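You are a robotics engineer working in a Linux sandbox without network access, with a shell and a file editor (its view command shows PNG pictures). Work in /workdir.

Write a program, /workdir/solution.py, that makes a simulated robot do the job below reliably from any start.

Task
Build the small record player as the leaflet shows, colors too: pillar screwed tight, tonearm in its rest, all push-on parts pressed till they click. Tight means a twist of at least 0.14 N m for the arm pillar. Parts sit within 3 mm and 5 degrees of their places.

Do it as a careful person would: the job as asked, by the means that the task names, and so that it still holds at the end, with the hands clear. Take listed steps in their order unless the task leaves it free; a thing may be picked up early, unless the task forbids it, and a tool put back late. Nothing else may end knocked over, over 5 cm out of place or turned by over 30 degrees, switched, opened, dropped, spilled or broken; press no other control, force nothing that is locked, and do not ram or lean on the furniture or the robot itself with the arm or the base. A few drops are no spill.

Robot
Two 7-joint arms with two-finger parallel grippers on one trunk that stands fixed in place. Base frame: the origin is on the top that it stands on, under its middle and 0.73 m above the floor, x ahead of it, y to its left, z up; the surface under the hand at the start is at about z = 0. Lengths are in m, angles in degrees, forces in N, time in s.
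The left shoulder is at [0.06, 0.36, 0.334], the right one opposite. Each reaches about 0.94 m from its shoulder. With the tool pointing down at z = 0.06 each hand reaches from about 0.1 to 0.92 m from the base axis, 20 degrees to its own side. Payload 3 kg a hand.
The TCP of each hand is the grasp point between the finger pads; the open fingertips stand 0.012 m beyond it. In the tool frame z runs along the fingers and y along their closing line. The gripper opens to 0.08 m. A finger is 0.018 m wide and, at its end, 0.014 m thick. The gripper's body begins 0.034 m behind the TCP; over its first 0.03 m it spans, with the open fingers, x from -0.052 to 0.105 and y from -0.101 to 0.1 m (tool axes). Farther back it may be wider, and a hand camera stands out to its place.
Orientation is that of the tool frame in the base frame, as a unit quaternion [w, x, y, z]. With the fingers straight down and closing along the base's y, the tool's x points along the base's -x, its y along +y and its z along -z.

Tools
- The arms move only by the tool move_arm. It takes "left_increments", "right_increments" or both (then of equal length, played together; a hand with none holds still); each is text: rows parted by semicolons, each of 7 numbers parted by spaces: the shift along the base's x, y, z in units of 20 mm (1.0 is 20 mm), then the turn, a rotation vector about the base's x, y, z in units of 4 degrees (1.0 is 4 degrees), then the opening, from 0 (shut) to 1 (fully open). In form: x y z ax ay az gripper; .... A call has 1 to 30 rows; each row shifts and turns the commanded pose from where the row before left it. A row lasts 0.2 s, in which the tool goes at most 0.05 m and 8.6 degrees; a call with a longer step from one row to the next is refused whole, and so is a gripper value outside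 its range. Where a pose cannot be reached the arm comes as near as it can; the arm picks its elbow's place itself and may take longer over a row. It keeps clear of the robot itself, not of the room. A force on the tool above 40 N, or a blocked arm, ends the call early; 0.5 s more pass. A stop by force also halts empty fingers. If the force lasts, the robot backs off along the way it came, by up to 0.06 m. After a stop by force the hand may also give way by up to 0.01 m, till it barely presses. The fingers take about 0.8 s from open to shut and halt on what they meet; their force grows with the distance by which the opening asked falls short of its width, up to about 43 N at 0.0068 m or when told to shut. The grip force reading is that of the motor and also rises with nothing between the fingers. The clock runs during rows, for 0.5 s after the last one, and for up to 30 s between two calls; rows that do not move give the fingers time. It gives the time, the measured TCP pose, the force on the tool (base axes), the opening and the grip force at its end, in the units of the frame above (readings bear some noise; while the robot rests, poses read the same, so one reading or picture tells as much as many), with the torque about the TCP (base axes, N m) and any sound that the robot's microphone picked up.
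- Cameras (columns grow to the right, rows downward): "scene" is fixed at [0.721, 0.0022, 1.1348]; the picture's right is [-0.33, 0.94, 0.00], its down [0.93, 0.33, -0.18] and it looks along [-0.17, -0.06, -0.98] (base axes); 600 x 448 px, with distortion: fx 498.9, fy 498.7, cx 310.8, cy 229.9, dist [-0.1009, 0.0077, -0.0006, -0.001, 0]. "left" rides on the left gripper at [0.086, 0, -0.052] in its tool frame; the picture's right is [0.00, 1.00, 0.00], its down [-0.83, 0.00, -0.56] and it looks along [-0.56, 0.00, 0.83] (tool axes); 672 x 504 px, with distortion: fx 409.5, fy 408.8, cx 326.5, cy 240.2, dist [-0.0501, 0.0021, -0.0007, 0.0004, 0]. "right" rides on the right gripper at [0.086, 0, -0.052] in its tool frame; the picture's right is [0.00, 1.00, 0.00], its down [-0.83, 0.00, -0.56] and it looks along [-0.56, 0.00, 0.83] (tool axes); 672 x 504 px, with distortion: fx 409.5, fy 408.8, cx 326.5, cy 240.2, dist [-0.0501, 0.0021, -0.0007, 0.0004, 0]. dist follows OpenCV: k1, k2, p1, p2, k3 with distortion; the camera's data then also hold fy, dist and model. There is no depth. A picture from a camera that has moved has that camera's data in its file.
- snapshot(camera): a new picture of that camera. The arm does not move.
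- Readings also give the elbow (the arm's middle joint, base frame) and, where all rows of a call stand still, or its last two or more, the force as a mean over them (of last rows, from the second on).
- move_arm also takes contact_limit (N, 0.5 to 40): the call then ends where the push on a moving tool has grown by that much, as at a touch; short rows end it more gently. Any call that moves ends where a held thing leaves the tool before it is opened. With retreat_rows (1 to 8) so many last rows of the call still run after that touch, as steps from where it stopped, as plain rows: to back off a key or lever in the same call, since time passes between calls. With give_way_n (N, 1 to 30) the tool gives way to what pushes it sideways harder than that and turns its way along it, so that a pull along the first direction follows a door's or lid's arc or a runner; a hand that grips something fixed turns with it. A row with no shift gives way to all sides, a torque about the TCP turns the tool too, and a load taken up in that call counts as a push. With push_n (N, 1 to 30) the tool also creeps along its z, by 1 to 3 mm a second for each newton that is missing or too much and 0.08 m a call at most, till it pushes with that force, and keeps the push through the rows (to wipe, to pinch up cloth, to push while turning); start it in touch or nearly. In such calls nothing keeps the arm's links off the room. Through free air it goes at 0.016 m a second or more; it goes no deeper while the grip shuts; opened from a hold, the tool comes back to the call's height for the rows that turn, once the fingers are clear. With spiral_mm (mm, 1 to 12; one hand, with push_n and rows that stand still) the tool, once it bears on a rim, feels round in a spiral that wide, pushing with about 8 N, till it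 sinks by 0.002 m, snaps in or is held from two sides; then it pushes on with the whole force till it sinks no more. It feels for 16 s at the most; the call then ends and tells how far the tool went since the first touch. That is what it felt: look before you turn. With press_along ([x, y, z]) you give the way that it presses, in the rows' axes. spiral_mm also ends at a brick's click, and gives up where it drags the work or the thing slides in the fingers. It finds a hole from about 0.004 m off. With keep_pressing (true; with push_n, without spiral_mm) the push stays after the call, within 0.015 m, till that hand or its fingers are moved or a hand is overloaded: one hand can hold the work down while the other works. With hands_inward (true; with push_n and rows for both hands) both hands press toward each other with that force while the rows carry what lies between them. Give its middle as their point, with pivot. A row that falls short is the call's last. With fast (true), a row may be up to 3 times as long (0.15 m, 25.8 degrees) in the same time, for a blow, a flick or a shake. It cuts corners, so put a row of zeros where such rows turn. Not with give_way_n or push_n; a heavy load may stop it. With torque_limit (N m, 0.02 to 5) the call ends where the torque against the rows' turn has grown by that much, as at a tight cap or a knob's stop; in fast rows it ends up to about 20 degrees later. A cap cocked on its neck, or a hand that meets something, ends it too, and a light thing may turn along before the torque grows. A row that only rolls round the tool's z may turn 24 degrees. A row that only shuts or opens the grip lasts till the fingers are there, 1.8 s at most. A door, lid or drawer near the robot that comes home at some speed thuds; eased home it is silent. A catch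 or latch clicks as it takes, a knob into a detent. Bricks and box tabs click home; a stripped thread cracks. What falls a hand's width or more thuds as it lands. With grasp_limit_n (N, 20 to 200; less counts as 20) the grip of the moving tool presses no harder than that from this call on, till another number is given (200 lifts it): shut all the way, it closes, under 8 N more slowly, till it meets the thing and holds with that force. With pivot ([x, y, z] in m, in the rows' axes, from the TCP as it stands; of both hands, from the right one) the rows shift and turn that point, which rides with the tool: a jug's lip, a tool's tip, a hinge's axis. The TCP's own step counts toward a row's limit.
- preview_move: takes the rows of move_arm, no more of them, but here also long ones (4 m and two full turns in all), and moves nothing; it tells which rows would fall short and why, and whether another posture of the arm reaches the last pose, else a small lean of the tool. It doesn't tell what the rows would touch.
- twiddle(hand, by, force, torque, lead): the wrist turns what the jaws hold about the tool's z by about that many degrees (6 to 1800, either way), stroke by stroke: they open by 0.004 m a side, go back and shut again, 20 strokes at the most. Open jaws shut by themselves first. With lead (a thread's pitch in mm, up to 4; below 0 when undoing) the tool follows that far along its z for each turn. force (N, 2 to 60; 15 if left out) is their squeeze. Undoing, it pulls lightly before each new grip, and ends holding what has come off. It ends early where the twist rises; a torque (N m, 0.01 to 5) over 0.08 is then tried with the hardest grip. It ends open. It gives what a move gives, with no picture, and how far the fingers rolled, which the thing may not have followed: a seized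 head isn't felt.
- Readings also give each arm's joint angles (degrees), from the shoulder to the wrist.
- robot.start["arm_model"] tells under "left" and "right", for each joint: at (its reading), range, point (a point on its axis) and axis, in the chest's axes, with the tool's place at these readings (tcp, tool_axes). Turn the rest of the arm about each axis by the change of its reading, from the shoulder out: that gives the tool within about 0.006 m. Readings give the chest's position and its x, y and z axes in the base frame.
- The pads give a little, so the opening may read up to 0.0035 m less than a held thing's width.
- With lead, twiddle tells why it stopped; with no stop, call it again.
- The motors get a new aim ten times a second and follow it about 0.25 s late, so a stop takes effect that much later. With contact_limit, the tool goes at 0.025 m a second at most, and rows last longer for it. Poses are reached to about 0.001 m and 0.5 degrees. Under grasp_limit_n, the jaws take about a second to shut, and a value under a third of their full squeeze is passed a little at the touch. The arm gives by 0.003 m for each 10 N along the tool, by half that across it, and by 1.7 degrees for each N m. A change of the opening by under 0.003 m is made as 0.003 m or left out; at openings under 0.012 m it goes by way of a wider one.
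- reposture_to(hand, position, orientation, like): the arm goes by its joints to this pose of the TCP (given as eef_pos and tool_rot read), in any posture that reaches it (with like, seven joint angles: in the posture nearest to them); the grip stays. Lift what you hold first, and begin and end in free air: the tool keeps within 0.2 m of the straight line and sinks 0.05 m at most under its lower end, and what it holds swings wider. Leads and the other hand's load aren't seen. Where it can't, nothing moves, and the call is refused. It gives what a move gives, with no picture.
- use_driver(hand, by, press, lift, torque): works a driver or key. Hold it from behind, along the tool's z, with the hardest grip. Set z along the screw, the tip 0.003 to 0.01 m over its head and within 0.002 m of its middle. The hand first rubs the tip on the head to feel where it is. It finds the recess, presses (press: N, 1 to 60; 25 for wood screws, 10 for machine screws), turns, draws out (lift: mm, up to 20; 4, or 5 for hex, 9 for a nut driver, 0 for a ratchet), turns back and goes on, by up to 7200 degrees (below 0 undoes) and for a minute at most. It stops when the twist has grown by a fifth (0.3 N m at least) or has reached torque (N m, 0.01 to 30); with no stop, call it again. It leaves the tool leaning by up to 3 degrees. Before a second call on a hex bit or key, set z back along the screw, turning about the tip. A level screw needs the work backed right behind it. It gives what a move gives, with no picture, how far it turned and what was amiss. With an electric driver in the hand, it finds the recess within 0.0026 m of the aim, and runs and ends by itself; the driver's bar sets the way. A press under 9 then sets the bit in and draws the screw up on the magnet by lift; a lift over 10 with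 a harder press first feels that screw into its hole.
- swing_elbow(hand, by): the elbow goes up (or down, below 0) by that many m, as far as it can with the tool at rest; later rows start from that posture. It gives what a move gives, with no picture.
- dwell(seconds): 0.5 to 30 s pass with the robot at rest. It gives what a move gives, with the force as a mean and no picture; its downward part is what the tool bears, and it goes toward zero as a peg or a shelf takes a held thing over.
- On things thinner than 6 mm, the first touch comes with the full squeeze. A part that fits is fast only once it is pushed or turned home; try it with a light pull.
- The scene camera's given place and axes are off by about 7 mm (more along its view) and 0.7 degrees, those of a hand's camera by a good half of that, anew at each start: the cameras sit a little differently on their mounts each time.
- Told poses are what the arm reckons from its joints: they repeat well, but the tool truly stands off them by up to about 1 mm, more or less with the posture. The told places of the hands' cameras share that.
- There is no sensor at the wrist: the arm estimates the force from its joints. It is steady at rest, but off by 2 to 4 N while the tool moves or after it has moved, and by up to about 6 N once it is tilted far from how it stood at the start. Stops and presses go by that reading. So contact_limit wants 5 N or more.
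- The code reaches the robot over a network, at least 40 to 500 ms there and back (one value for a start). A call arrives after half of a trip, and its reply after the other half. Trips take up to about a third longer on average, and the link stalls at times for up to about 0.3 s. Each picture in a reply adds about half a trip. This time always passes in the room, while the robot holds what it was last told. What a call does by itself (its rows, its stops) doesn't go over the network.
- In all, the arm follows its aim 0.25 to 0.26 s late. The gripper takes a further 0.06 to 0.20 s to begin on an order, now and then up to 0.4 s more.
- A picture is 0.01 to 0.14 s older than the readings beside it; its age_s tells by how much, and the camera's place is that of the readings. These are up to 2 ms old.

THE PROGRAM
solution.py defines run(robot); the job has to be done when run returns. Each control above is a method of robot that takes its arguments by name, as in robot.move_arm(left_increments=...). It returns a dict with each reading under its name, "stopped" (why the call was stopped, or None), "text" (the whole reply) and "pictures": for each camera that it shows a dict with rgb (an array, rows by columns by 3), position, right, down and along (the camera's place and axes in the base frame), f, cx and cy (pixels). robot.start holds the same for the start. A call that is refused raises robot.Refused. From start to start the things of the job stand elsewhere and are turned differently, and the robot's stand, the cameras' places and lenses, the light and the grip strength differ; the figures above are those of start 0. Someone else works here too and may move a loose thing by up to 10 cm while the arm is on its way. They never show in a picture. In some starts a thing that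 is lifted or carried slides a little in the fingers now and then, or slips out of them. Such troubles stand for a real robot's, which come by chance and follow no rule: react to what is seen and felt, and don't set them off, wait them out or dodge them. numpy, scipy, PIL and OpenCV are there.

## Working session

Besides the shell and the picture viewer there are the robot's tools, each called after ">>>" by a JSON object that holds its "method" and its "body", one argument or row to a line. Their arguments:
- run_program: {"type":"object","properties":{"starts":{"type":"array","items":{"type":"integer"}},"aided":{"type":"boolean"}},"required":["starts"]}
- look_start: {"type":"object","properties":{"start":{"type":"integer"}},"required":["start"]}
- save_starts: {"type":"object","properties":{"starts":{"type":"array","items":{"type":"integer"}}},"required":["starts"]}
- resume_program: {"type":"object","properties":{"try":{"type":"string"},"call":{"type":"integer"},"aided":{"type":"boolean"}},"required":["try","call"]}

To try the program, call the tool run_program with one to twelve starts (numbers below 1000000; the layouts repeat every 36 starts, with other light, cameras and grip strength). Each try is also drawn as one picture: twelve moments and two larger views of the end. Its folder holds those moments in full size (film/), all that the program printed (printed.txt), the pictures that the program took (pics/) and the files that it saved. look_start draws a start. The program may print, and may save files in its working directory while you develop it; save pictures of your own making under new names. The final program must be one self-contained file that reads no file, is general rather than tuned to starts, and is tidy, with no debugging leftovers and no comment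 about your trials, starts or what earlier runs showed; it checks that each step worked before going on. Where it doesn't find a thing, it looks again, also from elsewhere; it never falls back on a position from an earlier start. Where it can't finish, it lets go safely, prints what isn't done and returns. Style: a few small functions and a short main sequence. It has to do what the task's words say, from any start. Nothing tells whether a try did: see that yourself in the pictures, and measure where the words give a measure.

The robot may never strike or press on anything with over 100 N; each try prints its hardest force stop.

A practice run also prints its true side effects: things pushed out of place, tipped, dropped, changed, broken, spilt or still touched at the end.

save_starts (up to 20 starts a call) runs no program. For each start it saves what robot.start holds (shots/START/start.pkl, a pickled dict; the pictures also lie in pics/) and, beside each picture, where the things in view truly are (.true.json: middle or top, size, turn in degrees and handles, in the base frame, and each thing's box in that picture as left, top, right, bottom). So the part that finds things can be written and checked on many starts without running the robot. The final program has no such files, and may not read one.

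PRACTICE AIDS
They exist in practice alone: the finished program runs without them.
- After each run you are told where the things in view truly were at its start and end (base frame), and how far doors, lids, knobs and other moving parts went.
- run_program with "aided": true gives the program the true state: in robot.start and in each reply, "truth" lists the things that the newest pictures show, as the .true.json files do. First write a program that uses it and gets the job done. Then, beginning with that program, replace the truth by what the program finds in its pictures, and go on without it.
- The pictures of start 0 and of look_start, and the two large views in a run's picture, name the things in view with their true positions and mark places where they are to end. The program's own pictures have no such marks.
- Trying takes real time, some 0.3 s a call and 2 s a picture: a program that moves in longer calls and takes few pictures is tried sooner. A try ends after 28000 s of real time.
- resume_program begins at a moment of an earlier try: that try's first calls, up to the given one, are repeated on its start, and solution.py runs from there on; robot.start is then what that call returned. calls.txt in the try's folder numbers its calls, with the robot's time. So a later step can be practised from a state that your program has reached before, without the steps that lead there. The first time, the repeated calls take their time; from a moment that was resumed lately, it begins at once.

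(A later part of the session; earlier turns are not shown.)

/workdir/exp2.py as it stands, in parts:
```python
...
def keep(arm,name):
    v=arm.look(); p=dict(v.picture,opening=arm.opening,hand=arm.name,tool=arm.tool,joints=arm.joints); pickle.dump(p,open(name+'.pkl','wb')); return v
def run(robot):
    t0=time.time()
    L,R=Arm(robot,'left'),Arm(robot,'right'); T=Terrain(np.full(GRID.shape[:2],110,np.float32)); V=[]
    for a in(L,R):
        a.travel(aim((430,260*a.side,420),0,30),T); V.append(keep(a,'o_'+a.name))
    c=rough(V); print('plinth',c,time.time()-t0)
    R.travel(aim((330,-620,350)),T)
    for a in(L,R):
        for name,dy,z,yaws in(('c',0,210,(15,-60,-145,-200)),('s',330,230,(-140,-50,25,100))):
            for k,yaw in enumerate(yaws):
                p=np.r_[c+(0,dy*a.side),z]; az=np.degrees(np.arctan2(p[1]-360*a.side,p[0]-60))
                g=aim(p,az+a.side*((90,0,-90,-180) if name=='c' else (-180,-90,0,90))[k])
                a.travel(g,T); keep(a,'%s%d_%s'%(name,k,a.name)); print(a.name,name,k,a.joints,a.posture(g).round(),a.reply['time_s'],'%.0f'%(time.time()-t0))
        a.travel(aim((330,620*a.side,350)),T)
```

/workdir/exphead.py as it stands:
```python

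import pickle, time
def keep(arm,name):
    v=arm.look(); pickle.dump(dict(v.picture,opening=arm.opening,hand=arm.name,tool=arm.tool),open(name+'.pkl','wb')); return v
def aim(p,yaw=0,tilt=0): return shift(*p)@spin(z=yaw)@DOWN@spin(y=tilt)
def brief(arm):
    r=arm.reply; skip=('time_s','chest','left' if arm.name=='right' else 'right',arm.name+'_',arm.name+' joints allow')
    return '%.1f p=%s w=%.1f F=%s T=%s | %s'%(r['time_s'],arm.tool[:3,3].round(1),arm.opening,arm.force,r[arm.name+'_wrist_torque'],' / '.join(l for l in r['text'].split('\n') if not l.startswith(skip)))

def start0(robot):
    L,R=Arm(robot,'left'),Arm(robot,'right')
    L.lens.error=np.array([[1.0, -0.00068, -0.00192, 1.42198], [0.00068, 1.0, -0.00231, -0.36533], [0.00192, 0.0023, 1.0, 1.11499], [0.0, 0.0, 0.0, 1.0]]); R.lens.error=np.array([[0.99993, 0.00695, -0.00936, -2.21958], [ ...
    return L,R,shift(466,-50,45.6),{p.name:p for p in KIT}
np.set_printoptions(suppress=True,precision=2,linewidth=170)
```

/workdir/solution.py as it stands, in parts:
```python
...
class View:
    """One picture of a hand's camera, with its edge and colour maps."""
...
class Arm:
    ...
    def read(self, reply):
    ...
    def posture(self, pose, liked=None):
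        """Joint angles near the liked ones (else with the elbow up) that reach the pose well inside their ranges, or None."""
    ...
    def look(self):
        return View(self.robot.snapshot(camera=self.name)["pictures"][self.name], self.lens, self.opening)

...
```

View /workdir/tmp/a.png

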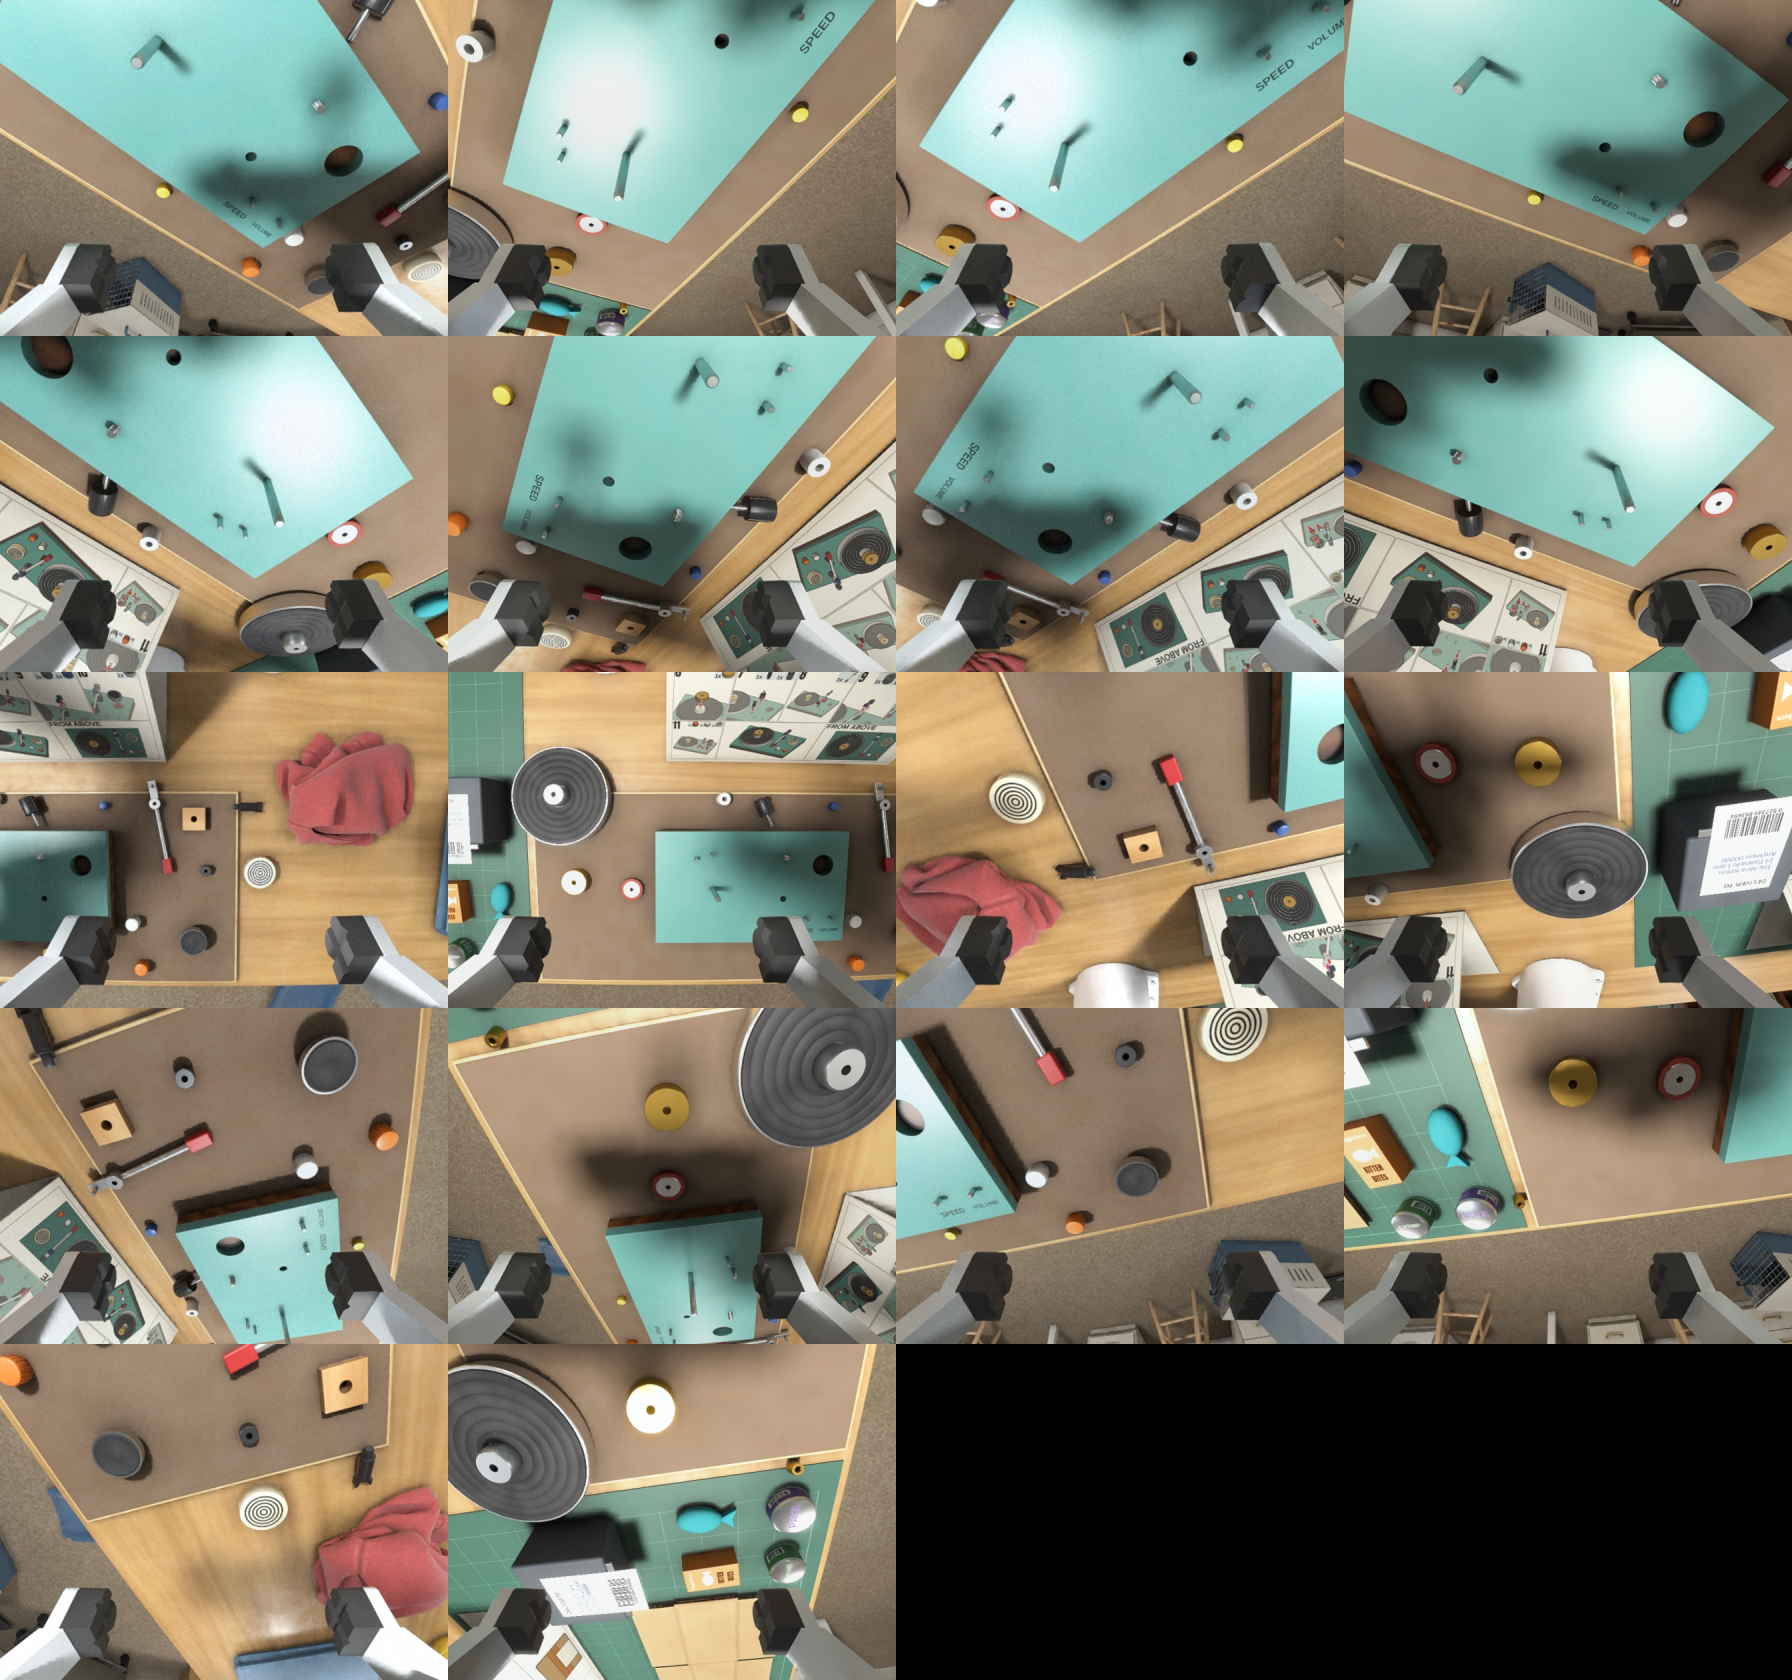

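```bash
cd /workdir && python3 - <<'E'
s=open('exp2.py').read()
s=s.replace('''    v=arm.look(); p=dict(v.picture,opening=arm.opening,hand=arm.name,tool=arm.tool,joints=arm.joints); pickle.dump(p,open(name+'.pkl','wb')); return v''','''    r=arm.robot.snapshot(camera=arm.name); v=View(r['pictures'][arm.name],arm.lens,arm.opening)
    p=dict(v.picture,opening=arm.opening,hand=arm.name,tool=arm.tool,joints=arm.joints,truth=r.get('truth')); pickle.dump(p,open(name+'.pkl','wb')); return v''')
s=s.replace("g=aim(p,az+a.side*((90,0,-90,-180) if name=='c' else (-180,-90,0,90))[k])","odd=name=='c' and k%2; g=aim(p+(0,0,40*odd),az+a.side*((90,0,-90,-180) if name=='c' else (-180,-90,0,90))[k],22*odd)")
s=s.replace("; print(a.name,name,k,a.joints,a.posture(g).round(),a.reply['time_s'],'%.0f'%(time.time()-t0))","")
open('exp2.py','w').write(s)
E
cat src/[a-y]_*.py exphead.py exp2.py > solution.py; python3 -c "import solution"; df -h . | tail -1
```

```text
/dev/vda        252G  1.8G   80G   3% /
```

>>> {"method": "run_program", "body": {
  "starts": [36,37,38,39,40,41,42,43,44,45,46,47],
  "aided": true
}}

```text
start 36: the program ran to its end; ended at 86 s after 60 calls; force stops 0; side effects: none; picture: runs/010_start36/film.png
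truly, at the start (base frame, m): idler wheel middle [0.608, -0.34, 0.014], turned 90.0 degrees; bearing bush middle [0.609, -0.425, 0.02], turned 50.0 degrees; player platter middle [0.389, -0.347, 0.031], turned 90.0 degrees; record weight middle [0.652, -0.255, 0.018], turned -91.0 degrees; kit tonearm middle [0.397, 0.172, 0.02], turned 90.0 degrees; counterweight middle [0.635, 0.34, 0.016], turned -65.0 degrees; speaker unit middle [0.416, 0.357, 0.02], turned -27.0 degrees; motor pulley middle [0.646, -0.398, 0.016], turned -144.0 degrees; idler cap middle [0.402, -0.461, 0.006], turned 35.0 degrees; arm pillar middle [0.613, 0.011, 0.023], turned 57.0 degrees; arm rest middle [0.489, 0.37, 0.008], turned 68.0 degrees; pivot cap middle [0.547, 0.237, 0.016], turned -33.0 degrees; speaker grille middle [0.576, 0.366, 0.015], turned -99.0 degrees; ribbed knob middle [0.591, 0.177, 0.019], turned 77.0 degrees; ribbed knob middle [0.356, 0.231, 0.019], turned 133.0 degrees; player plinth middle [0.466, -0.05, 0.058], turned 90.0 degrees
truly, at the end (base frame, m): idler wheel middle [0.608, -0.34, 0.014], turned 90.0 degrees; bearing bush middle [0.609, -0.425, 0.02], turned 50.0 degrees; player platter middle [0.389, -0.347, 0.031], turned 90.0 degrees; record weight middle [0.652, -0.255, 0.018], turned -91.0 degrees; counterweight middle [0.635, 0.34, 0.016], turned -65.0 degrees; speaker unit middle [0.416, 0.357, 0.02], turned -27.0 degrees; motor pulley middle [0.646, -0.398, 0.016], turned -144.0 degrees; idler cap middle [0.402, -0.461, 0.006], turned 35.0 degrees; arm pillar middle [0.613, 0.011, 0.023], turned 57.0 degrees; arm rest middle [0.489, 0.37, 0.008], turned 68.0 degrees; pivot cap middle [0.547, 0.237, 0.016], turned -33.0 degrees; speaker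 grille middle [0.576, 0.366, 0.015], turned -99.0 degrees; ribbed knob middle [0.591, 0.177, 0.019], turned 77.0 degrees; ribbed knob middle [0.356, 0.231, 0.019], turned 133.0 degrees; address label middle [0.36, -0.56, 0.077], turned 90.0 degrees; label feeder middle [0.334, -0.56, 0.04], turned 90.0 degrees
plinth [464. -48.] 5.123253107070923

start 37: the program ran to its end; ended at 84 s after 60 calls; force stops 0; side effects: none; picture: runs/010_start37/film.png
truly, at the start (base frame, m): idler wheel middle [0.526, -0.315, 0.014], turned 10.0 degrees; bearing bush middle [0.36, -0.149, 0.02], turned 79.0 degrees; player platter middle [0.354, -0.441, 0.029], turned -7.0 degrees; record weight middle [0.511, -0.419, 0.018], turned -92.0 degrees; kit tonearm middle [0.411, 0.159, 0.02], turned 100.0 degrees; counterweight middle [0.49, 0.241, 0.016], turned 90.0 degrees; speaker unit middle [0.619, 0.218, 0.022], turned 80.0 degrees; motor pulley middle [0.658, -0.512, 0.01], turned -82.0 degrees; idler cap middle [0.652, -0.064, 0.014], turned -21.0 degrees; arm pillar middle [0.385, -0.071, 0.023], turned 113.0 degrees; pivot cap middle [0.372, 0.057, 0.016], turned 44.0 degrees; speaker grille middle [0.494, 0.34, 0.009], turned 32.0 degrees; ribbed knob middle [0.589, 0.106, 0.019], turned 169.0 degrees; ribbed knob middle [0.677, 0.12, 0.019], turned 24.0 degrees; player plinth middle [0.516, -0.1, 0.058], turned 90.0 degrees; toy fish middle [0.553, -0.565, 0.013], turned 175.0 degrees
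truly, at the end (base frame, m): idler wheel middle [0.526, -0.315, 0.014], turned 10.0 degrees; bearing bush middle [0.36, -0.149, 0.02], turned 79.0 degrees; player platter middle [0.354, -0.441, 0.029], turned -7.0 degrees; record weight middle [0.511, -0.419, 0.018], turned -92.0 degrees; kit tonearm middle [0.411, 0.159, 0.02], turned 100.0 degrees; counterweight middle [0.49, 0.241, 0.016], turned 90.0 degrees; speaker unit middle [0.619, 0.218, 0.022], turned 80.0 degrees; motor pulley middle [0.658, -0.512, 0.01], turned -82.0 degrees; idler cap middle [0.652, -0.064, 0.014], turned -21.0 degrees; arm pillar middle [0.385, -0.071, 0.023], turned 113.0 degrees; arm rest middle [0.374, 0.315, 0.013], turned 179.0 degrees; pivot cap middle [0.372, 0.057, 0.016], turned 44.0 degrees; speaker grille middle [0.494, 0.34, 0.009], turned 32.0 degrees; ribbed knob middle [0.589, 0.106, 0.019], turned 169.0 degrees; ribbed knob middle [0.677, 0.12, 0.019], turned 24.0 degrees; address label middle [0.41, -0.61, 0.077], turned 90.0 degrees
plinth [ 520. -100.] 5.021090030670166

start 38: the program ran to its end; ended at 92 s after 60 calls; force stops 0; side effects: none; picture: runs/010_start38/film.png
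truly, at the start (base frame, m): idler wheel middle [0.676, -0.381, 0.014], turned 35.0 degrees; bearing bush middle [0.515, -0.237, 0.02], turned -4.0 degrees; player platter middle [0.383, -0.312, 0.031], turned -90.0 degrees; record weight middle [0.584, -0.344, 0.018], turned 33.0 degrees; kit tonearm middle [0.433, 0.24, 0.02], turned -70.0 degrees; counterweight middle [0.459, 0.378, 0.016], turned 162.0 degrees; speaker unit middle [0.384, 0.42, 0.021], turned 22.0 degrees; motor pulley middle [0.557, -0.253, 0.016], turned 9.0 degrees; idler cap middle [0.702, -0.222, 0.014], turned 106.0 degrees; arm pillar middle [0.669, -0.114, 0.023], turned -158.0 degrees; arm rest middle [0.428, 0.34, 0.017], turned -149.0 degrees; pivot cap middle [0.692, 0.27, 0.016], turned 76.0 degrees; speaker grille middle [0.567, 0.405, 0.017], turned 134.0 degrees; ribbed knob middle [0.647, 0.209, 0.019], turned 107.0 degrees; ribbed knob middle [0.695, 0.087, 0.019], turned 82.0 degrees; player plinth middle [0.516, 0.0, 0.058], turned 90.0 degrees
truly, at the end (base frame, m): idler wheel middle [0.676, -0.381, 0.014], turned 35.0 degrees; bearing bush middle [0.515, -0.237, 0.02], turned -4.0 degrees; player platter middle [0.383, -0.312, 0.031], turned -90.0 degrees; record weight middle [0.584, -0.344, 0.018], turned 33.0 degrees; kit tonearm middle [0.433, 0.24, 0.02], turned -70.0 degrees; counterweight middle [0.459, 0.378, 0.016], turned 162.0 degrees; speaker unit middle [0.384, 0.42, 0.021], turned 22.0 degrees; motor pulley middle [0.557, -0.253, 0.016], turned 9.0 degrees; idler cap middle [0.702, -0.222, 0.014], turned 106.0 degrees; arm pillar middle [0.669, -0.114, 0.023], turned -158.0 degrees; arm rest middle [0.428, 0.34, 0.017], turned -149.0 degrees; pivot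 cap middle [0.692, 0.27, 0.016], turned 76.0 degrees; speaker grille middle [0.567, 0.405, 0.017], turned 134.0 degrees; ribbed knob middle [0.647, 0.209, 0.019], turned 107.0 degrees; ribbed knob middle [0.695, 0.087, 0.019], turned 82.0 degrees; address label middle [0.41, -0.51, 0.077], turned 90.0 degrees
plinth [516.  -4.] 5.312763690948486

start 39: the program ran to its end; ended at 102 s after 60 calls; force stops 0; side effects: none; picture: runs/010_start39/film.png
truly, at the start (base frame, m): idler wheel middle [0.699, -0.377, 0.014], turned -38.0 degrees; bearing bush middle [0.579, -0.263, 0.02], turned -168.0 degrees; player platter middle [0.439, -0.297, 0.031], turned 90.0 degrees; record weight middle [0.705, -0.159, 0.018], turned -90.0 degrees; kit tonearm middle [0.447, 0.222, 0.02], turned 90.0 degrees; counterweight middle [0.323, 0.38, 0.007], turned -109.0 degrees; speaker unit middle [0.503, 0.412, 0.018], turned 174.0 degrees; motor pulley middle [0.645, -0.188, 0.016], turned -65.0 degrees; idler cap middle [0.354, -0.15, 0.014], turned 25.0 degrees; arm pillar middle [0.655, 0.011, 0.023], turned 122.0 degrees; arm rest middle [0.33, 0.31, 0.009], turned 88.0 degrees; pivot cap middle [0.66, 0.223, 0.016], turned -64.0 degrees; speaker grille middle [0.527, 0.314, 0.018], turned -166.0 degrees; ribbed knob middle [0.565, 0.207, 0.019], turned -36.0 degrees; ribbed knob middle [0.332, 0.242, 0.01], turned -20.0 degrees; player plinth middle [0.516, 0.0, 0.058], turned 90.0 degrees
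truly, at the end (base frame, m): idler wheel middle [0.699, -0.377, 0.014], turned -38.0 degrees; bearing bush middle [0.579, -0.263, 0.02], turned -168.0 degrees; player platter middle [0.439, -0.297, 0.031], turned 90.0 degrees; record weight middle [0.705, -0.159, 0.018], turned -90.0 degrees; kit tonearm middle [0.447, 0.222, 0.02], turned 90.0 degrees; counterweight middle [0.323, 0.38, 0.007], turned -109.0 degrees; speaker unit middle [0.503, 0.412, 0.018], turned 174.0 degrees; motor pulley middle [0.645, -0.188, 0.016], turned -65.0 degrees; idler cap middle [0.354, -0.15, 0.014], turned 25.0 degrees; arm pillar middle [0.655, 0.011, 0.023], turned 122.0 degrees; arm rest middle [0.33, 0.31, 0.009], turned 88.0 degrees; pivot cap middle [0.66, 0.223, 0.016], turned -64.0 degrees; speaker grille middle [0.527, 0.314, 0.018], turned -166.0 degrees; ribbed knob middle [0.565, 0.207, 0.019], turned -36.0 degrees; ribbed knob middle [0.332, 0.242, 0.01], turned -20.0 degrees; address label middle [0.41, -0.51, 0.077], turned 90.0 degrees
plinth [516.   0.] 5.366428852081299

start 40: the program ran to its end; ended at 106 s after 60 calls; force stops 0; side effects: none; picture: runs/010_start40/film.png
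truly, at the start (base frame, m): idler wheel middle [0.673, -0.025, 0.014], turned 16.0 degrees; bearing bush middle [0.642, -0.159, 0.02], turned 8.0 degrees; player platter middle [0.452, -0.276, 0.031], turned 90.0 degrees; record weight middle [0.674, -0.382, 0.018], turned 155.0 degrees; kit tonearm middle [0.449, 0.249, 0.02], turned 91.0 degrees; counterweight middle [0.562, 0.435, 0.007], turned -119.0 degrees; speaker unit middle [0.445, 0.306, 0.022], turned -96.0 degrees; motor pulley middle [0.712, -0.282, 0.016], turned 132.0 degrees; arm pillar middle [0.704, 0.325, 0.022], turned -100.0 degrees; arm rest middle [0.355, 0.345, 0.017], turned 104.0 degrees; pivot cap middle [0.631, 0.257, 0.016], turned 44.0 degrees; speaker grille middle [0.491, 0.414, 0.015], turned 37.0 degrees; ribbed knob middle [0.649, 0.132, 0.019], turned 148.0 degrees; ribbed knob middle [0.714, 0.203, 0.019], turned 111.0 degrees; player plinth middle [0.516, 0.0, 0.058], turned 90.0 degrees; brown project board middle [0.531, 0.0, 0.012], turned 90.0 degrees
truly, at the end (base frame, m): idler wheel middle [0.673, -0.025, 0.014], turned 16.0 degrees; bearing bush middle [0.642, -0.159, 0.02], turned 8.0 degrees; player platter middle [0.452, -0.276, 0.031], turned 90.0 degrees; record weight middle [0.674, -0.382, 0.018], turned 155.0 degrees; kit tonearm middle [0.449, 0.249, 0.02], turned 91.0 degrees; counterweight middle [0.562, 0.435, 0.007], turned -119.0 degrees; speaker unit middle [0.445, 0.306, 0.022], turned -96.0 degrees; motor pulley middle [0.712, -0.282, 0.016], turned 132.0 degrees; idler cap middle [0.444, -0.411, 0.006], turned -18.0 degrees; arm pillar middle [0.704, 0.325, 0.022], turned -100.0 degrees; arm rest middle [0.355, 0.345, 0.017], turned 104.0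 degrees; pivot cap middle [0.631, 0.257, 0.016], turned 44.0 degrees; speaker grille middle [0.491, 0.414, 0.015], turned 37.0 degrees; ribbed knob middle [0.649, 0.132, 0.019], turned 148.0 degrees; ribbed knob middle [0.714, 0.203, 0.019], turned 111.0 degrees; address label middle [0.41, -0.51, 0.077], turned 90.0 degrees
plinth [516.   0.] 5.657583236694336

start 41: the program ran to its end; ended at 101 s after 60 calls; force stops 0; side effects: none; picture: runs/010_start41/film.png
truly, at the start (base frame, m): idler wheel middle [0.691, -0.451, 0.014], turned 131.0 degrees; bearing bush middle [0.757, -0.308, 0.02], turned -30.0 degrees; player platter middle [0.489, -0.397, 0.031], turned 90.0 degrees; record weight middle [0.632, -0.383, 0.018], turned -179.0 degrees; kit tonearm middle [0.487, 0.116, 0.02], turned -102.0 degrees; counterweight middle [0.747, 0.264, 0.016], turned 33.0 degrees; speaker unit middle [0.67, 0.319, 0.021], turned -168.0 degrees; motor pulley middle [0.702, -0.331, 0.016], turned 178.0 degrees; idler cap middle [0.626, -0.445, 0.014], turned 107.0 degrees; arm pillar middle [0.706, 0.023, 0.023], turned 152.0 degrees; arm rest middle [0.38, 0.287, 0.008], turned -35.0 degrees; pivot cap middle [0.728, 0.151, 0.016], turned 21.0 degrees; speaker grille middle [0.544, 0.248, 0.018], turned -144.0 degrees; ribbed knob middle [0.689, 0.114, 0.019], turned 42.0 degrees; ribbed knob middle [0.56, 0.171, 0.019], turned 167.0 degrees; player plinth middle [0.566, -0.1, 0.058], turned 90.0 degrees
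truly, at the end (base frame, m): idler wheel middle [0.691, -0.451, 0.014], turned 131.0 degrees; bearing bush middle [0.757, -0.308, 0.02], turned -30.0 degrees; player platter middle [0.489, -0.397, 0.031], turned 90.0 degrees; record weight middle [0.632, -0.383, 0.018], turned -179.0 degrees; kit tonearm middle [0.487, 0.116, 0.02], turned -102.0 degrees; counterweight middle [0.747, 0.264, 0.016], turned 33.0 degrees; speaker unit middle [0.67, 0.319, 0.021], turned -168.0 degrees; motor pulley middle [0.702, -0.331, 0.016], turned 178.0 degrees; idler cap middle [0.626, -0.445, 0.014], turned 107.0 degrees; arm pillar middle [0.706, 0.023, 0.023], turned 152.0 degrees; arm rest middle [0.38, 0.287, 0.008], turned -35.0 degrees; pivot cap middle [0.728, 0.151, 0.016], turned 21.0 degrees; speaker grille middle [0.544, 0.248, 0.018], turned -144.0 degrees; ribbed knob middle [0.689, 0.114, 0.019], turned 42.0 degrees; ribbed knob middle [0.56, 0.171, 0.019], turned 167.0 degrees; address label middle [0.46, -0.61, 0.077], turned 90.0 degrees
plinth [ 564. -100.] 5.497641563415527

start 42: the program ran to its end; ended at 82 s after 60 calls; force stops 0; side effects: none; picture: runs/010_start42/film.png
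truly, at the start (base frame, m): idler wheel middle [0.719, -0.175, 0.014], turned -88.0 degrees; bearing bush middle [0.733, -0.091, 0.02], turned -150.0 degrees; player platter middle [0.459, -0.274, 0.031], turned 93.0 degrees; record weight middle [0.665, -0.306, 0.018], turned -117.0 degrees; kit tonearm middle [0.497, 0.272, 0.02], turned 90.0 degrees; counterweight middle [0.639, 0.443, 0.016], turned 14.0 degrees; speaker unit middle [0.575, 0.46, 0.019], turned 16.0 degrees; motor pulley middle [0.604, -0.168, 0.016], turned -119.0 degrees; idler cap middle [0.756, -0.05, 0.014], turned -41.0 degrees; arm pillar middle [0.717, 0.306, 0.023], turned 36.0 degrees; arm rest middle [0.652, 0.378, 0.017], turned -174.0 degrees; pivot cap middle [0.76, 0.434, 0.016], turned -157.0 degrees; speaker grille middle [0.37, 0.406, 0.014], turned -42.0 degrees; ribbed knob middle [0.611, 0.25, 0.019], turned 160.0 degrees; ribbed knob middle [0.763, 0.31, 0.019], turned -164.0 degrees; player plinth middle [0.566, 0.05, 0.058], turned 90.0 degrees
truly, at the end (base frame, m): idler wheel middle [0.719, -0.175, 0.014], turned -88.0 degrees; bearing bush middle [0.733, -0.091, 0.02], turned -150.0 degrees; player platter middle [0.459, -0.274, 0.031], turned 93.0 degrees; record weight middle [0.665, -0.306, 0.018], turned -117.0 degrees; kit tonearm middle [0.497, 0.272, 0.02], turned 90.0 degrees; counterweight middle [0.639, 0.443, 0.016], turned 14.0 degrees; speaker unit middle [0.575, 0.46, 0.019], turned 16.0 degrees; motor pulley middle [0.604, -0.168, 0.016], turned -119.0 degrees; idler cap middle [0.756, -0.05, 0.014], turned -41.0 degrees; arm pillar middle [0.717, 0.306, 0.023], turned 36.0 degrees; arm rest middle [0.652, 0.378, 0.017], turned -174.0 degrees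; pivot cap middle [0.76, 0.434, 0.016], turned -157.0 degrees; speaker grille middle [0.37, 0.406, 0.014], turned -42.0 degrees; ribbed knob middle [0.611, 0.25, 0.019], turned 160.0 degrees; ribbed knob middle [0.763, 0.31, 0.019], turned -164.0 degrees; carton leaflet middle [0.241, -0.78, 0.135], turned 90.0 degrees
plinth [560.  48.] 5.093571424484253

start 43: the program ran to its end; ended at 92 s after 60 calls; force stops 0; side effects: none; picture: runs/010_start43/film.png
truly, at the start (base frame, m): idler wheel middle [0.658, -0.29, 0.014], turned 90.0 degrees; bearing bush middle [0.366, -0.056, 0.02], turned 37.0 degrees; player platter middle [0.439, -0.297, 0.031], turned 90.0 degrees; record weight middle [0.646, -0.385, 0.018], turned -9.0 degrees; kit tonearm middle [0.447, 0.222, 0.02], turned 90.0 degrees; counterweight middle [0.694, 0.307, 0.016], turned -8.0 degrees; speaker unit middle [0.549, 0.48, 0.013], turned -176.0 degrees; motor pulley middle [0.567, -0.36, 0.016], turned -155.0 degrees; idler cap middle [0.652, -0.124, 0.014], turned -165.0 degrees; arm pillar middle [0.685, 0.115, 0.023], turned 162.0 degrees; arm rest middle [0.416, 0.398, 0.017], turned 147.0 degrees; pivot cap middle [0.666, 0.186, 0.016], turned 137.0 degrees; speaker grille middle [0.696, 0.383, 0.018], turned -179.0 degrees; ribbed knob middle [0.645, 0.084, 0.019], turned -115.0 degrees; ribbed knob middle [0.603, 0.261, 0.019], turned 175.0 degrees; pate can middle [0.655, -0.465, 0.017], turned 90.0 degrees
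truly, at the end (base frame, m): idler wheel middle [0.658, -0.29, 0.014], turned 90.0 degrees; bearing bush middle [0.366, -0.056, 0.02], turned 37.0 degrees; player platter middle [0.439, -0.297, 0.031], turned 90.0 degrees; record weight middle [0.646, -0.385, 0.018], turned -9.0 degrees; kit tonearm middle [0.447, 0.222, 0.02], turned 90.0 degrees; counterweight middle [0.694, 0.307, 0.016], turned -8.0 degrees; speaker unit middle [0.549, 0.48, 0.013], turned -176.0 degrees; motor pulley middle [0.567, -0.36, 0.016], turned -155.0 degrees; idler cap middle [0.652, -0.124, 0.014], turned -165.0 degrees; arm pillar middle [0.685, 0.115, 0.023], turned 162.0 degrees; arm rest middle [0.416, 0.398, 0.017], turned 147.0 degrees; pivot cap middle [0.666, 0.186, 0.016], turned 137.0 degrees; speaker grille middle [0.696, 0.383, 0.018], turned -179.0 degrees; ribbed knob middle [0.645, 0.084, 0.019], turned -115.0 degrees; ribbed knob middle [0.603, 0.261, 0.019], turned 175.0 degrees; address label middle [0.41, -0.51, 0.077], turned 90.0 degrees
plinth [520.  -4.] 5.064242601394653

start 44: the program ran to its end; ended at 103 s after 60 calls; force stops 0; side effects: none; picture: runs/010_start44/film.png
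truly, at the start (base frame, m): idler wheel middle [0.576, -0.183, 0.014], turned -58.0 degrees; bearing bush middle [0.708, 0.019, 0.02], turned -48.0 degrees; player platter middle [0.385, -0.278, 0.031], turned 102.0 degrees; record weight middle [0.565, -0.273, 0.018], turned -92.0 degrees; kit tonearm middle [0.447, 0.272, 0.02], turned 90.0 degrees; counterweight middle [0.645, 0.429, 0.016], turned 133.0 degrees; speaker unit middle [0.64, 0.52, 0.013], turned -100.0 degrees; motor pulley middle [0.724, -0.18, 0.007], turned -2.0 degrees; idler cap middle [0.656, -0.078, 0.014], turned -18.0 degrees; arm pillar middle [0.676, 0.179, 0.023], turned 159.0 degrees; arm rest middle [0.367, 0.381, 0.017], turned -1.0 degrees; speaker grille middle [0.481, 0.425, 0.018], turned -134.0 degrees; ribbed knob middle [0.632, 0.265, 0.019], turned 170.0 degrees; ribbed knob middle [0.645, 0.335, 0.019], turned -85.0 degrees; player plinth middle [0.516, 0.05, 0.058], turned 90.0 degrees; brown project board middle [0.531, 0.05, 0.012], turned 90.0 degrees
truly, at the end (base frame, m): idler wheel middle [0.576, -0.183, 0.014], turned -58.0 degrees; bearing bush middle [0.708, 0.019, 0.02], turned -48.0 degrees; player platter middle [0.385, -0.278, 0.031], turned 102.0 degrees; record weight middle [0.565, -0.273, 0.018], turned -92.0 degrees; kit tonearm middle [0.447, 0.272, 0.02], turned 90.0 degrees; counterweight middle [0.645, 0.429, 0.016], turned 133.0 degrees; speaker unit middle [0.64, 0.52, 0.013], turned -100.0 degrees; motor pulley middle [0.724, -0.18, 0.007], turned -2.0 degrees; idler cap middle [0.656, -0.078, 0.014], turned -18.0 degrees; arm pillar middle [0.676, 0.179, 0.023], turned 159.0 degrees; arm rest middle [0.367, 0.381, 0.017], turned -1.0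 degrees; pivot cap middle [0.366, 0.333, 0.016], turned 173.0 degrees; speaker grille middle [0.481, 0.425, 0.018], turned -134.0 degrees; ribbed knob middle [0.632, 0.265, 0.019], turned 170.0 degrees; ribbed knob middle [0.645, 0.335, 0.019], turned -85.0 degrees; red shorts middle [0.346, 0.629, 0.034], its own corners (two of the hem, then the upper outer ends) [[0.392, 0.619, 0.001], [0.383, 0.748, 0.001], [0.279, 0.747, 0.005], [0.253, 0.599, 0.002]], the middle of its top edge [0.326, 0.705, 0.001], 18% lying open
plinth [516.  52.] 5.294215679168701

start 45: the program ran to its end; ended at 97 s after 60 calls; force stops 0; side effects: none; picture: runs/010_start45/film.png
truly, at the start (base frame, m): idler wheel middle [0.674, -0.137, 0.014], turned -128.0 degrees; bearing bush middle [0.651, -0.208, 0.02], turned 67.0 degrees; player platter middle [0.439, -0.297, 0.031], turned 90.0 degrees; record weight middle [0.645, -0.36, 0.018], turned 172.0 degrees; kit tonearm middle [0.447, 0.222, 0.02], turned 90.0 degrees; counterweight middle [0.686, 0.385, 0.016], turned -78.0 degrees; speaker unit middle [0.599, 0.464, 0.013], turned 66.0 degrees; motor pulley middle [0.569, -0.398, 0.016], turned 163.0 degrees; idler cap middle [0.659, -0.28, 0.014], turned 54.0 degrees; arm pillar middle [0.676, -0.002, 0.023], turned -104.0 degrees; arm rest middle [0.598, 0.329, 0.017], turned 6.0 degrees; speaker grille middle [0.328, 0.292, 0.015], turned -27.0 degrees; ribbed knob middle [0.641, 0.222, 0.019], turned -73.0 degrees; ribbed knob middle [0.684, 0.278, 0.019], turned -6.0 degrees; player plinth middle [0.516, 0.0, 0.058], turned 90.0 degrees; brown project board middle [0.531, 0.0, 0.012], turned 90.0 degrees
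truly, at the end (base frame, m): idler wheel middle [0.674, -0.137, 0.014], turned -128.0 degrees; bearing bush middle [0.651, -0.208, 0.02], turned 67.0 degrees; player platter middle [0.439, -0.297, 0.031], turned 90.0 degrees; record weight middle [0.645, -0.36, 0.018], turned 172.0 degrees; kit tonearm middle [0.447, 0.222, 0.02], turned 90.0 degrees; counterweight middle [0.686, 0.385, 0.016], turned -78.0 degrees; speaker unit middle [0.599, 0.464, 0.013], turned 66.0 degrees; motor pulley middle [0.569, -0.398, 0.016], turned 163.0 degrees; idler cap middle [0.659, -0.28, 0.014], turned 54.0 degrees; arm pillar middle [0.676, -0.002, 0.023], turned -104.0 degrees; arm rest middle [0.598, 0.329, 0.017], turned 6.0 degrees; pivot cap middle [0.435, 0.285, 0.016], turned -30.0 degrees; speaker grille middle [0.328, 0.292, 0.015], turned -27.0 degrees; ribbed knob middle [0.641, 0.222, 0.019], turned -73.0 degrees; ribbed knob middle [0.684, 0.278, 0.019], turned -6.0 degrees; address label middle [0.41, -0.51, 0.077], turned 90.0 degrees
plinth [516.   4.] 5.091517210006714

start 46: the program ran to its end; ended at 86 s after 60 calls; force stops 0; side effects: none; picture: runs/010_start46/film.png
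truly, at the start (base frame, m): idler wheel middle [0.665, 0.043, 0.014], turned -94.0 degrees; bearing bush middle [0.53, -0.362, 0.012], turned 143.0 degrees; player platter middle [0.439, -0.247, 0.031], turned 90.0 degrees; record weight middle [0.661, -0.243, 0.018], turned -107.0 degrees; kit tonearm middle [0.704, 0.198, 0.02], turned 7.0 degrees; counterweight middle [0.632, 0.365, 0.016], turned -91.0 degrees; speaker unit middle [0.662, 0.426, 0.022], turned 143.0 degrees; motor pulley middle [0.677, -0.067, 0.016], turned 102.0 degrees; idler cap middle [0.378, -0.034, 0.014], turned -78.0 degrees; arm pillar middle [0.449, 0.334, 0.023], turned 81.0 degrees; arm rest middle [0.372, 0.4, 0.017], turned -62.0 degrees; pivot cap middle [0.393, 0.336, 0.016], turned 22.0 degrees; speaker grille middle [0.506, 0.409, 0.018], turned 7.0 degrees; ribbed knob middle [0.57, 0.292, 0.019], turned -13.0 degrees; ribbed knob middle [0.349, 0.317, 0.019], turned 125.0 degrees; player plinth middle [0.516, 0.05, 0.058], turned 90.0 degrees
truly, at the end (base frame, m): idler wheel middle [0.665, 0.043, 0.014], turned -94.0 degrees; bearing bush middle [0.53, -0.362, 0.012], turned 143.0 degrees; player platter middle [0.439, -0.247, 0.031], turned 90.0 degrees; record weight middle [0.661, -0.243, 0.018], turned -107.0 degrees; kit tonearm middle [0.704, 0.198, 0.02], turned 7.0 degrees; counterweight middle [0.632, 0.365, 0.016], turned -91.0 degrees; speaker unit middle [0.662, 0.426, 0.022], turned 143.0 degrees; motor pulley middle [0.677, -0.067, 0.016], turned 102.0 degrees; idler cap middle [0.378, -0.034, 0.014], turned -78.0 degrees; arm pillar middle [0.449, 0.334, 0.023], turned 81.0 degrees; arm rest middle [0.372, 0.4, 0.017], turned -62.0 degrees; pivot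 cap middle [0.393, 0.336, 0.016], turned 22.0 degrees; speaker grille middle [0.506, 0.409, 0.018], turned 7.0 degrees; ribbed knob middle [0.57, 0.292, 0.019], turned -13.0 degrees; ribbed knob middle [0.349, 0.317, 0.019], turned 125.0 degrees; red shorts middle [0.346, 0.629, 0.034], its own corners (two of the hem, then the upper outer ends) [[0.392, 0.619, 0.001], [0.383, 0.748, 0.001], [0.279, 0.747, 0.005], [0.253, 0.599, 0.002]], the middle of its top edge [0.326, 0.705, 0.001], 18% lying open
plinth [520.  52.] 5.392492294311523

start 47: the program ran to its end; ended at 100 s after 60 calls; force stops 0; side effects: none; picture: runs/010_start47/film.png
truly, at the start (base frame, m): idler wheel middle [0.706, -0.18, 0.014], turned -35.0 degrees; bearing bush middle [0.666, -0.259, 0.02], turned 96.0 degrees; player platter middle [0.439, -0.297, 0.031], turned 90.0 degrees; record weight middle [0.593, -0.267, 0.018], turned -168.0 degrees; kit tonearm middle [0.447, 0.222, 0.02], turned 90.0 degrees; counterweight middle [0.627, 0.339, 0.016], turned 78.0 degrees; speaker unit middle [0.573, 0.441, 0.013], turned 126.0 degrees; motor pulley middle [0.693, -0.051, 0.016], turned -124.0 degrees; idler cap middle [0.671, -0.365, 0.014], turned 161.0 degrees; arm pillar middle [0.39, 0.274, 0.023], turned 127.0 degrees; arm rest middle [0.466, 0.393, 0.017], turned -86.0 degrees; pivot cap middle [0.703, 0.245, 0.016], turned 1.0 degrees; speaker grille middle [0.468, 0.314, 0.018], turned 0.0 degrees; ribbed knob middle [0.577, 0.225, 0.019], turned -87.0 degrees; ribbed knob middle [0.681, 0.157, 0.019], turned 167.0 degrees; player plinth middle [0.516, 0.0, 0.058], turned 90.0 degrees
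truly, at the end (base frame, m): idler wheel middle [0.706, -0.18, 0.014], turned -35.0 degrees; bearing bush middle [0.666, -0.259, 0.02], turned 96.0 degrees; player platter middle [0.439, -0.297, 0.031], turned 90.0 degrees; record weight middle [0.593, -0.267, 0.018], turned -168.0 degrees; kit tonearm middle [0.447, 0.222, 0.02], turned 90.0 degrees; counterweight middle [0.627, 0.339, 0.016], turned 78.0 degrees; speaker unit middle [0.573, 0.441, 0.013], turned 126.0 degrees; motor pulley middle [0.693, -0.051, 0.016], turned -124.0 degrees; idler cap middle [0.671, -0.365, 0.014], turned 161.0 degrees; arm pillar middle [0.39, 0.274, 0.023], turned 127.0 degrees; arm rest middle [0.466, 0.393, 0.017], turned -86.0 degrees; pivot cap middle [0.703, 0.245, 0.016], turned 1.0 degrees; speaker grille middle [0.468, 0.314, 0.018], turned 0.0 degrees; ribbed knob middle [0.577, 0.225, 0.019], turned -87.0 degrees; ribbed knob middle [0.681, 0.157, 0.019], turned 167.0 degrees; address label middle [0.41, -0.51, 0.077], turned 90.0 degrees
plinth [516.   0.] 5.827137470245361
```

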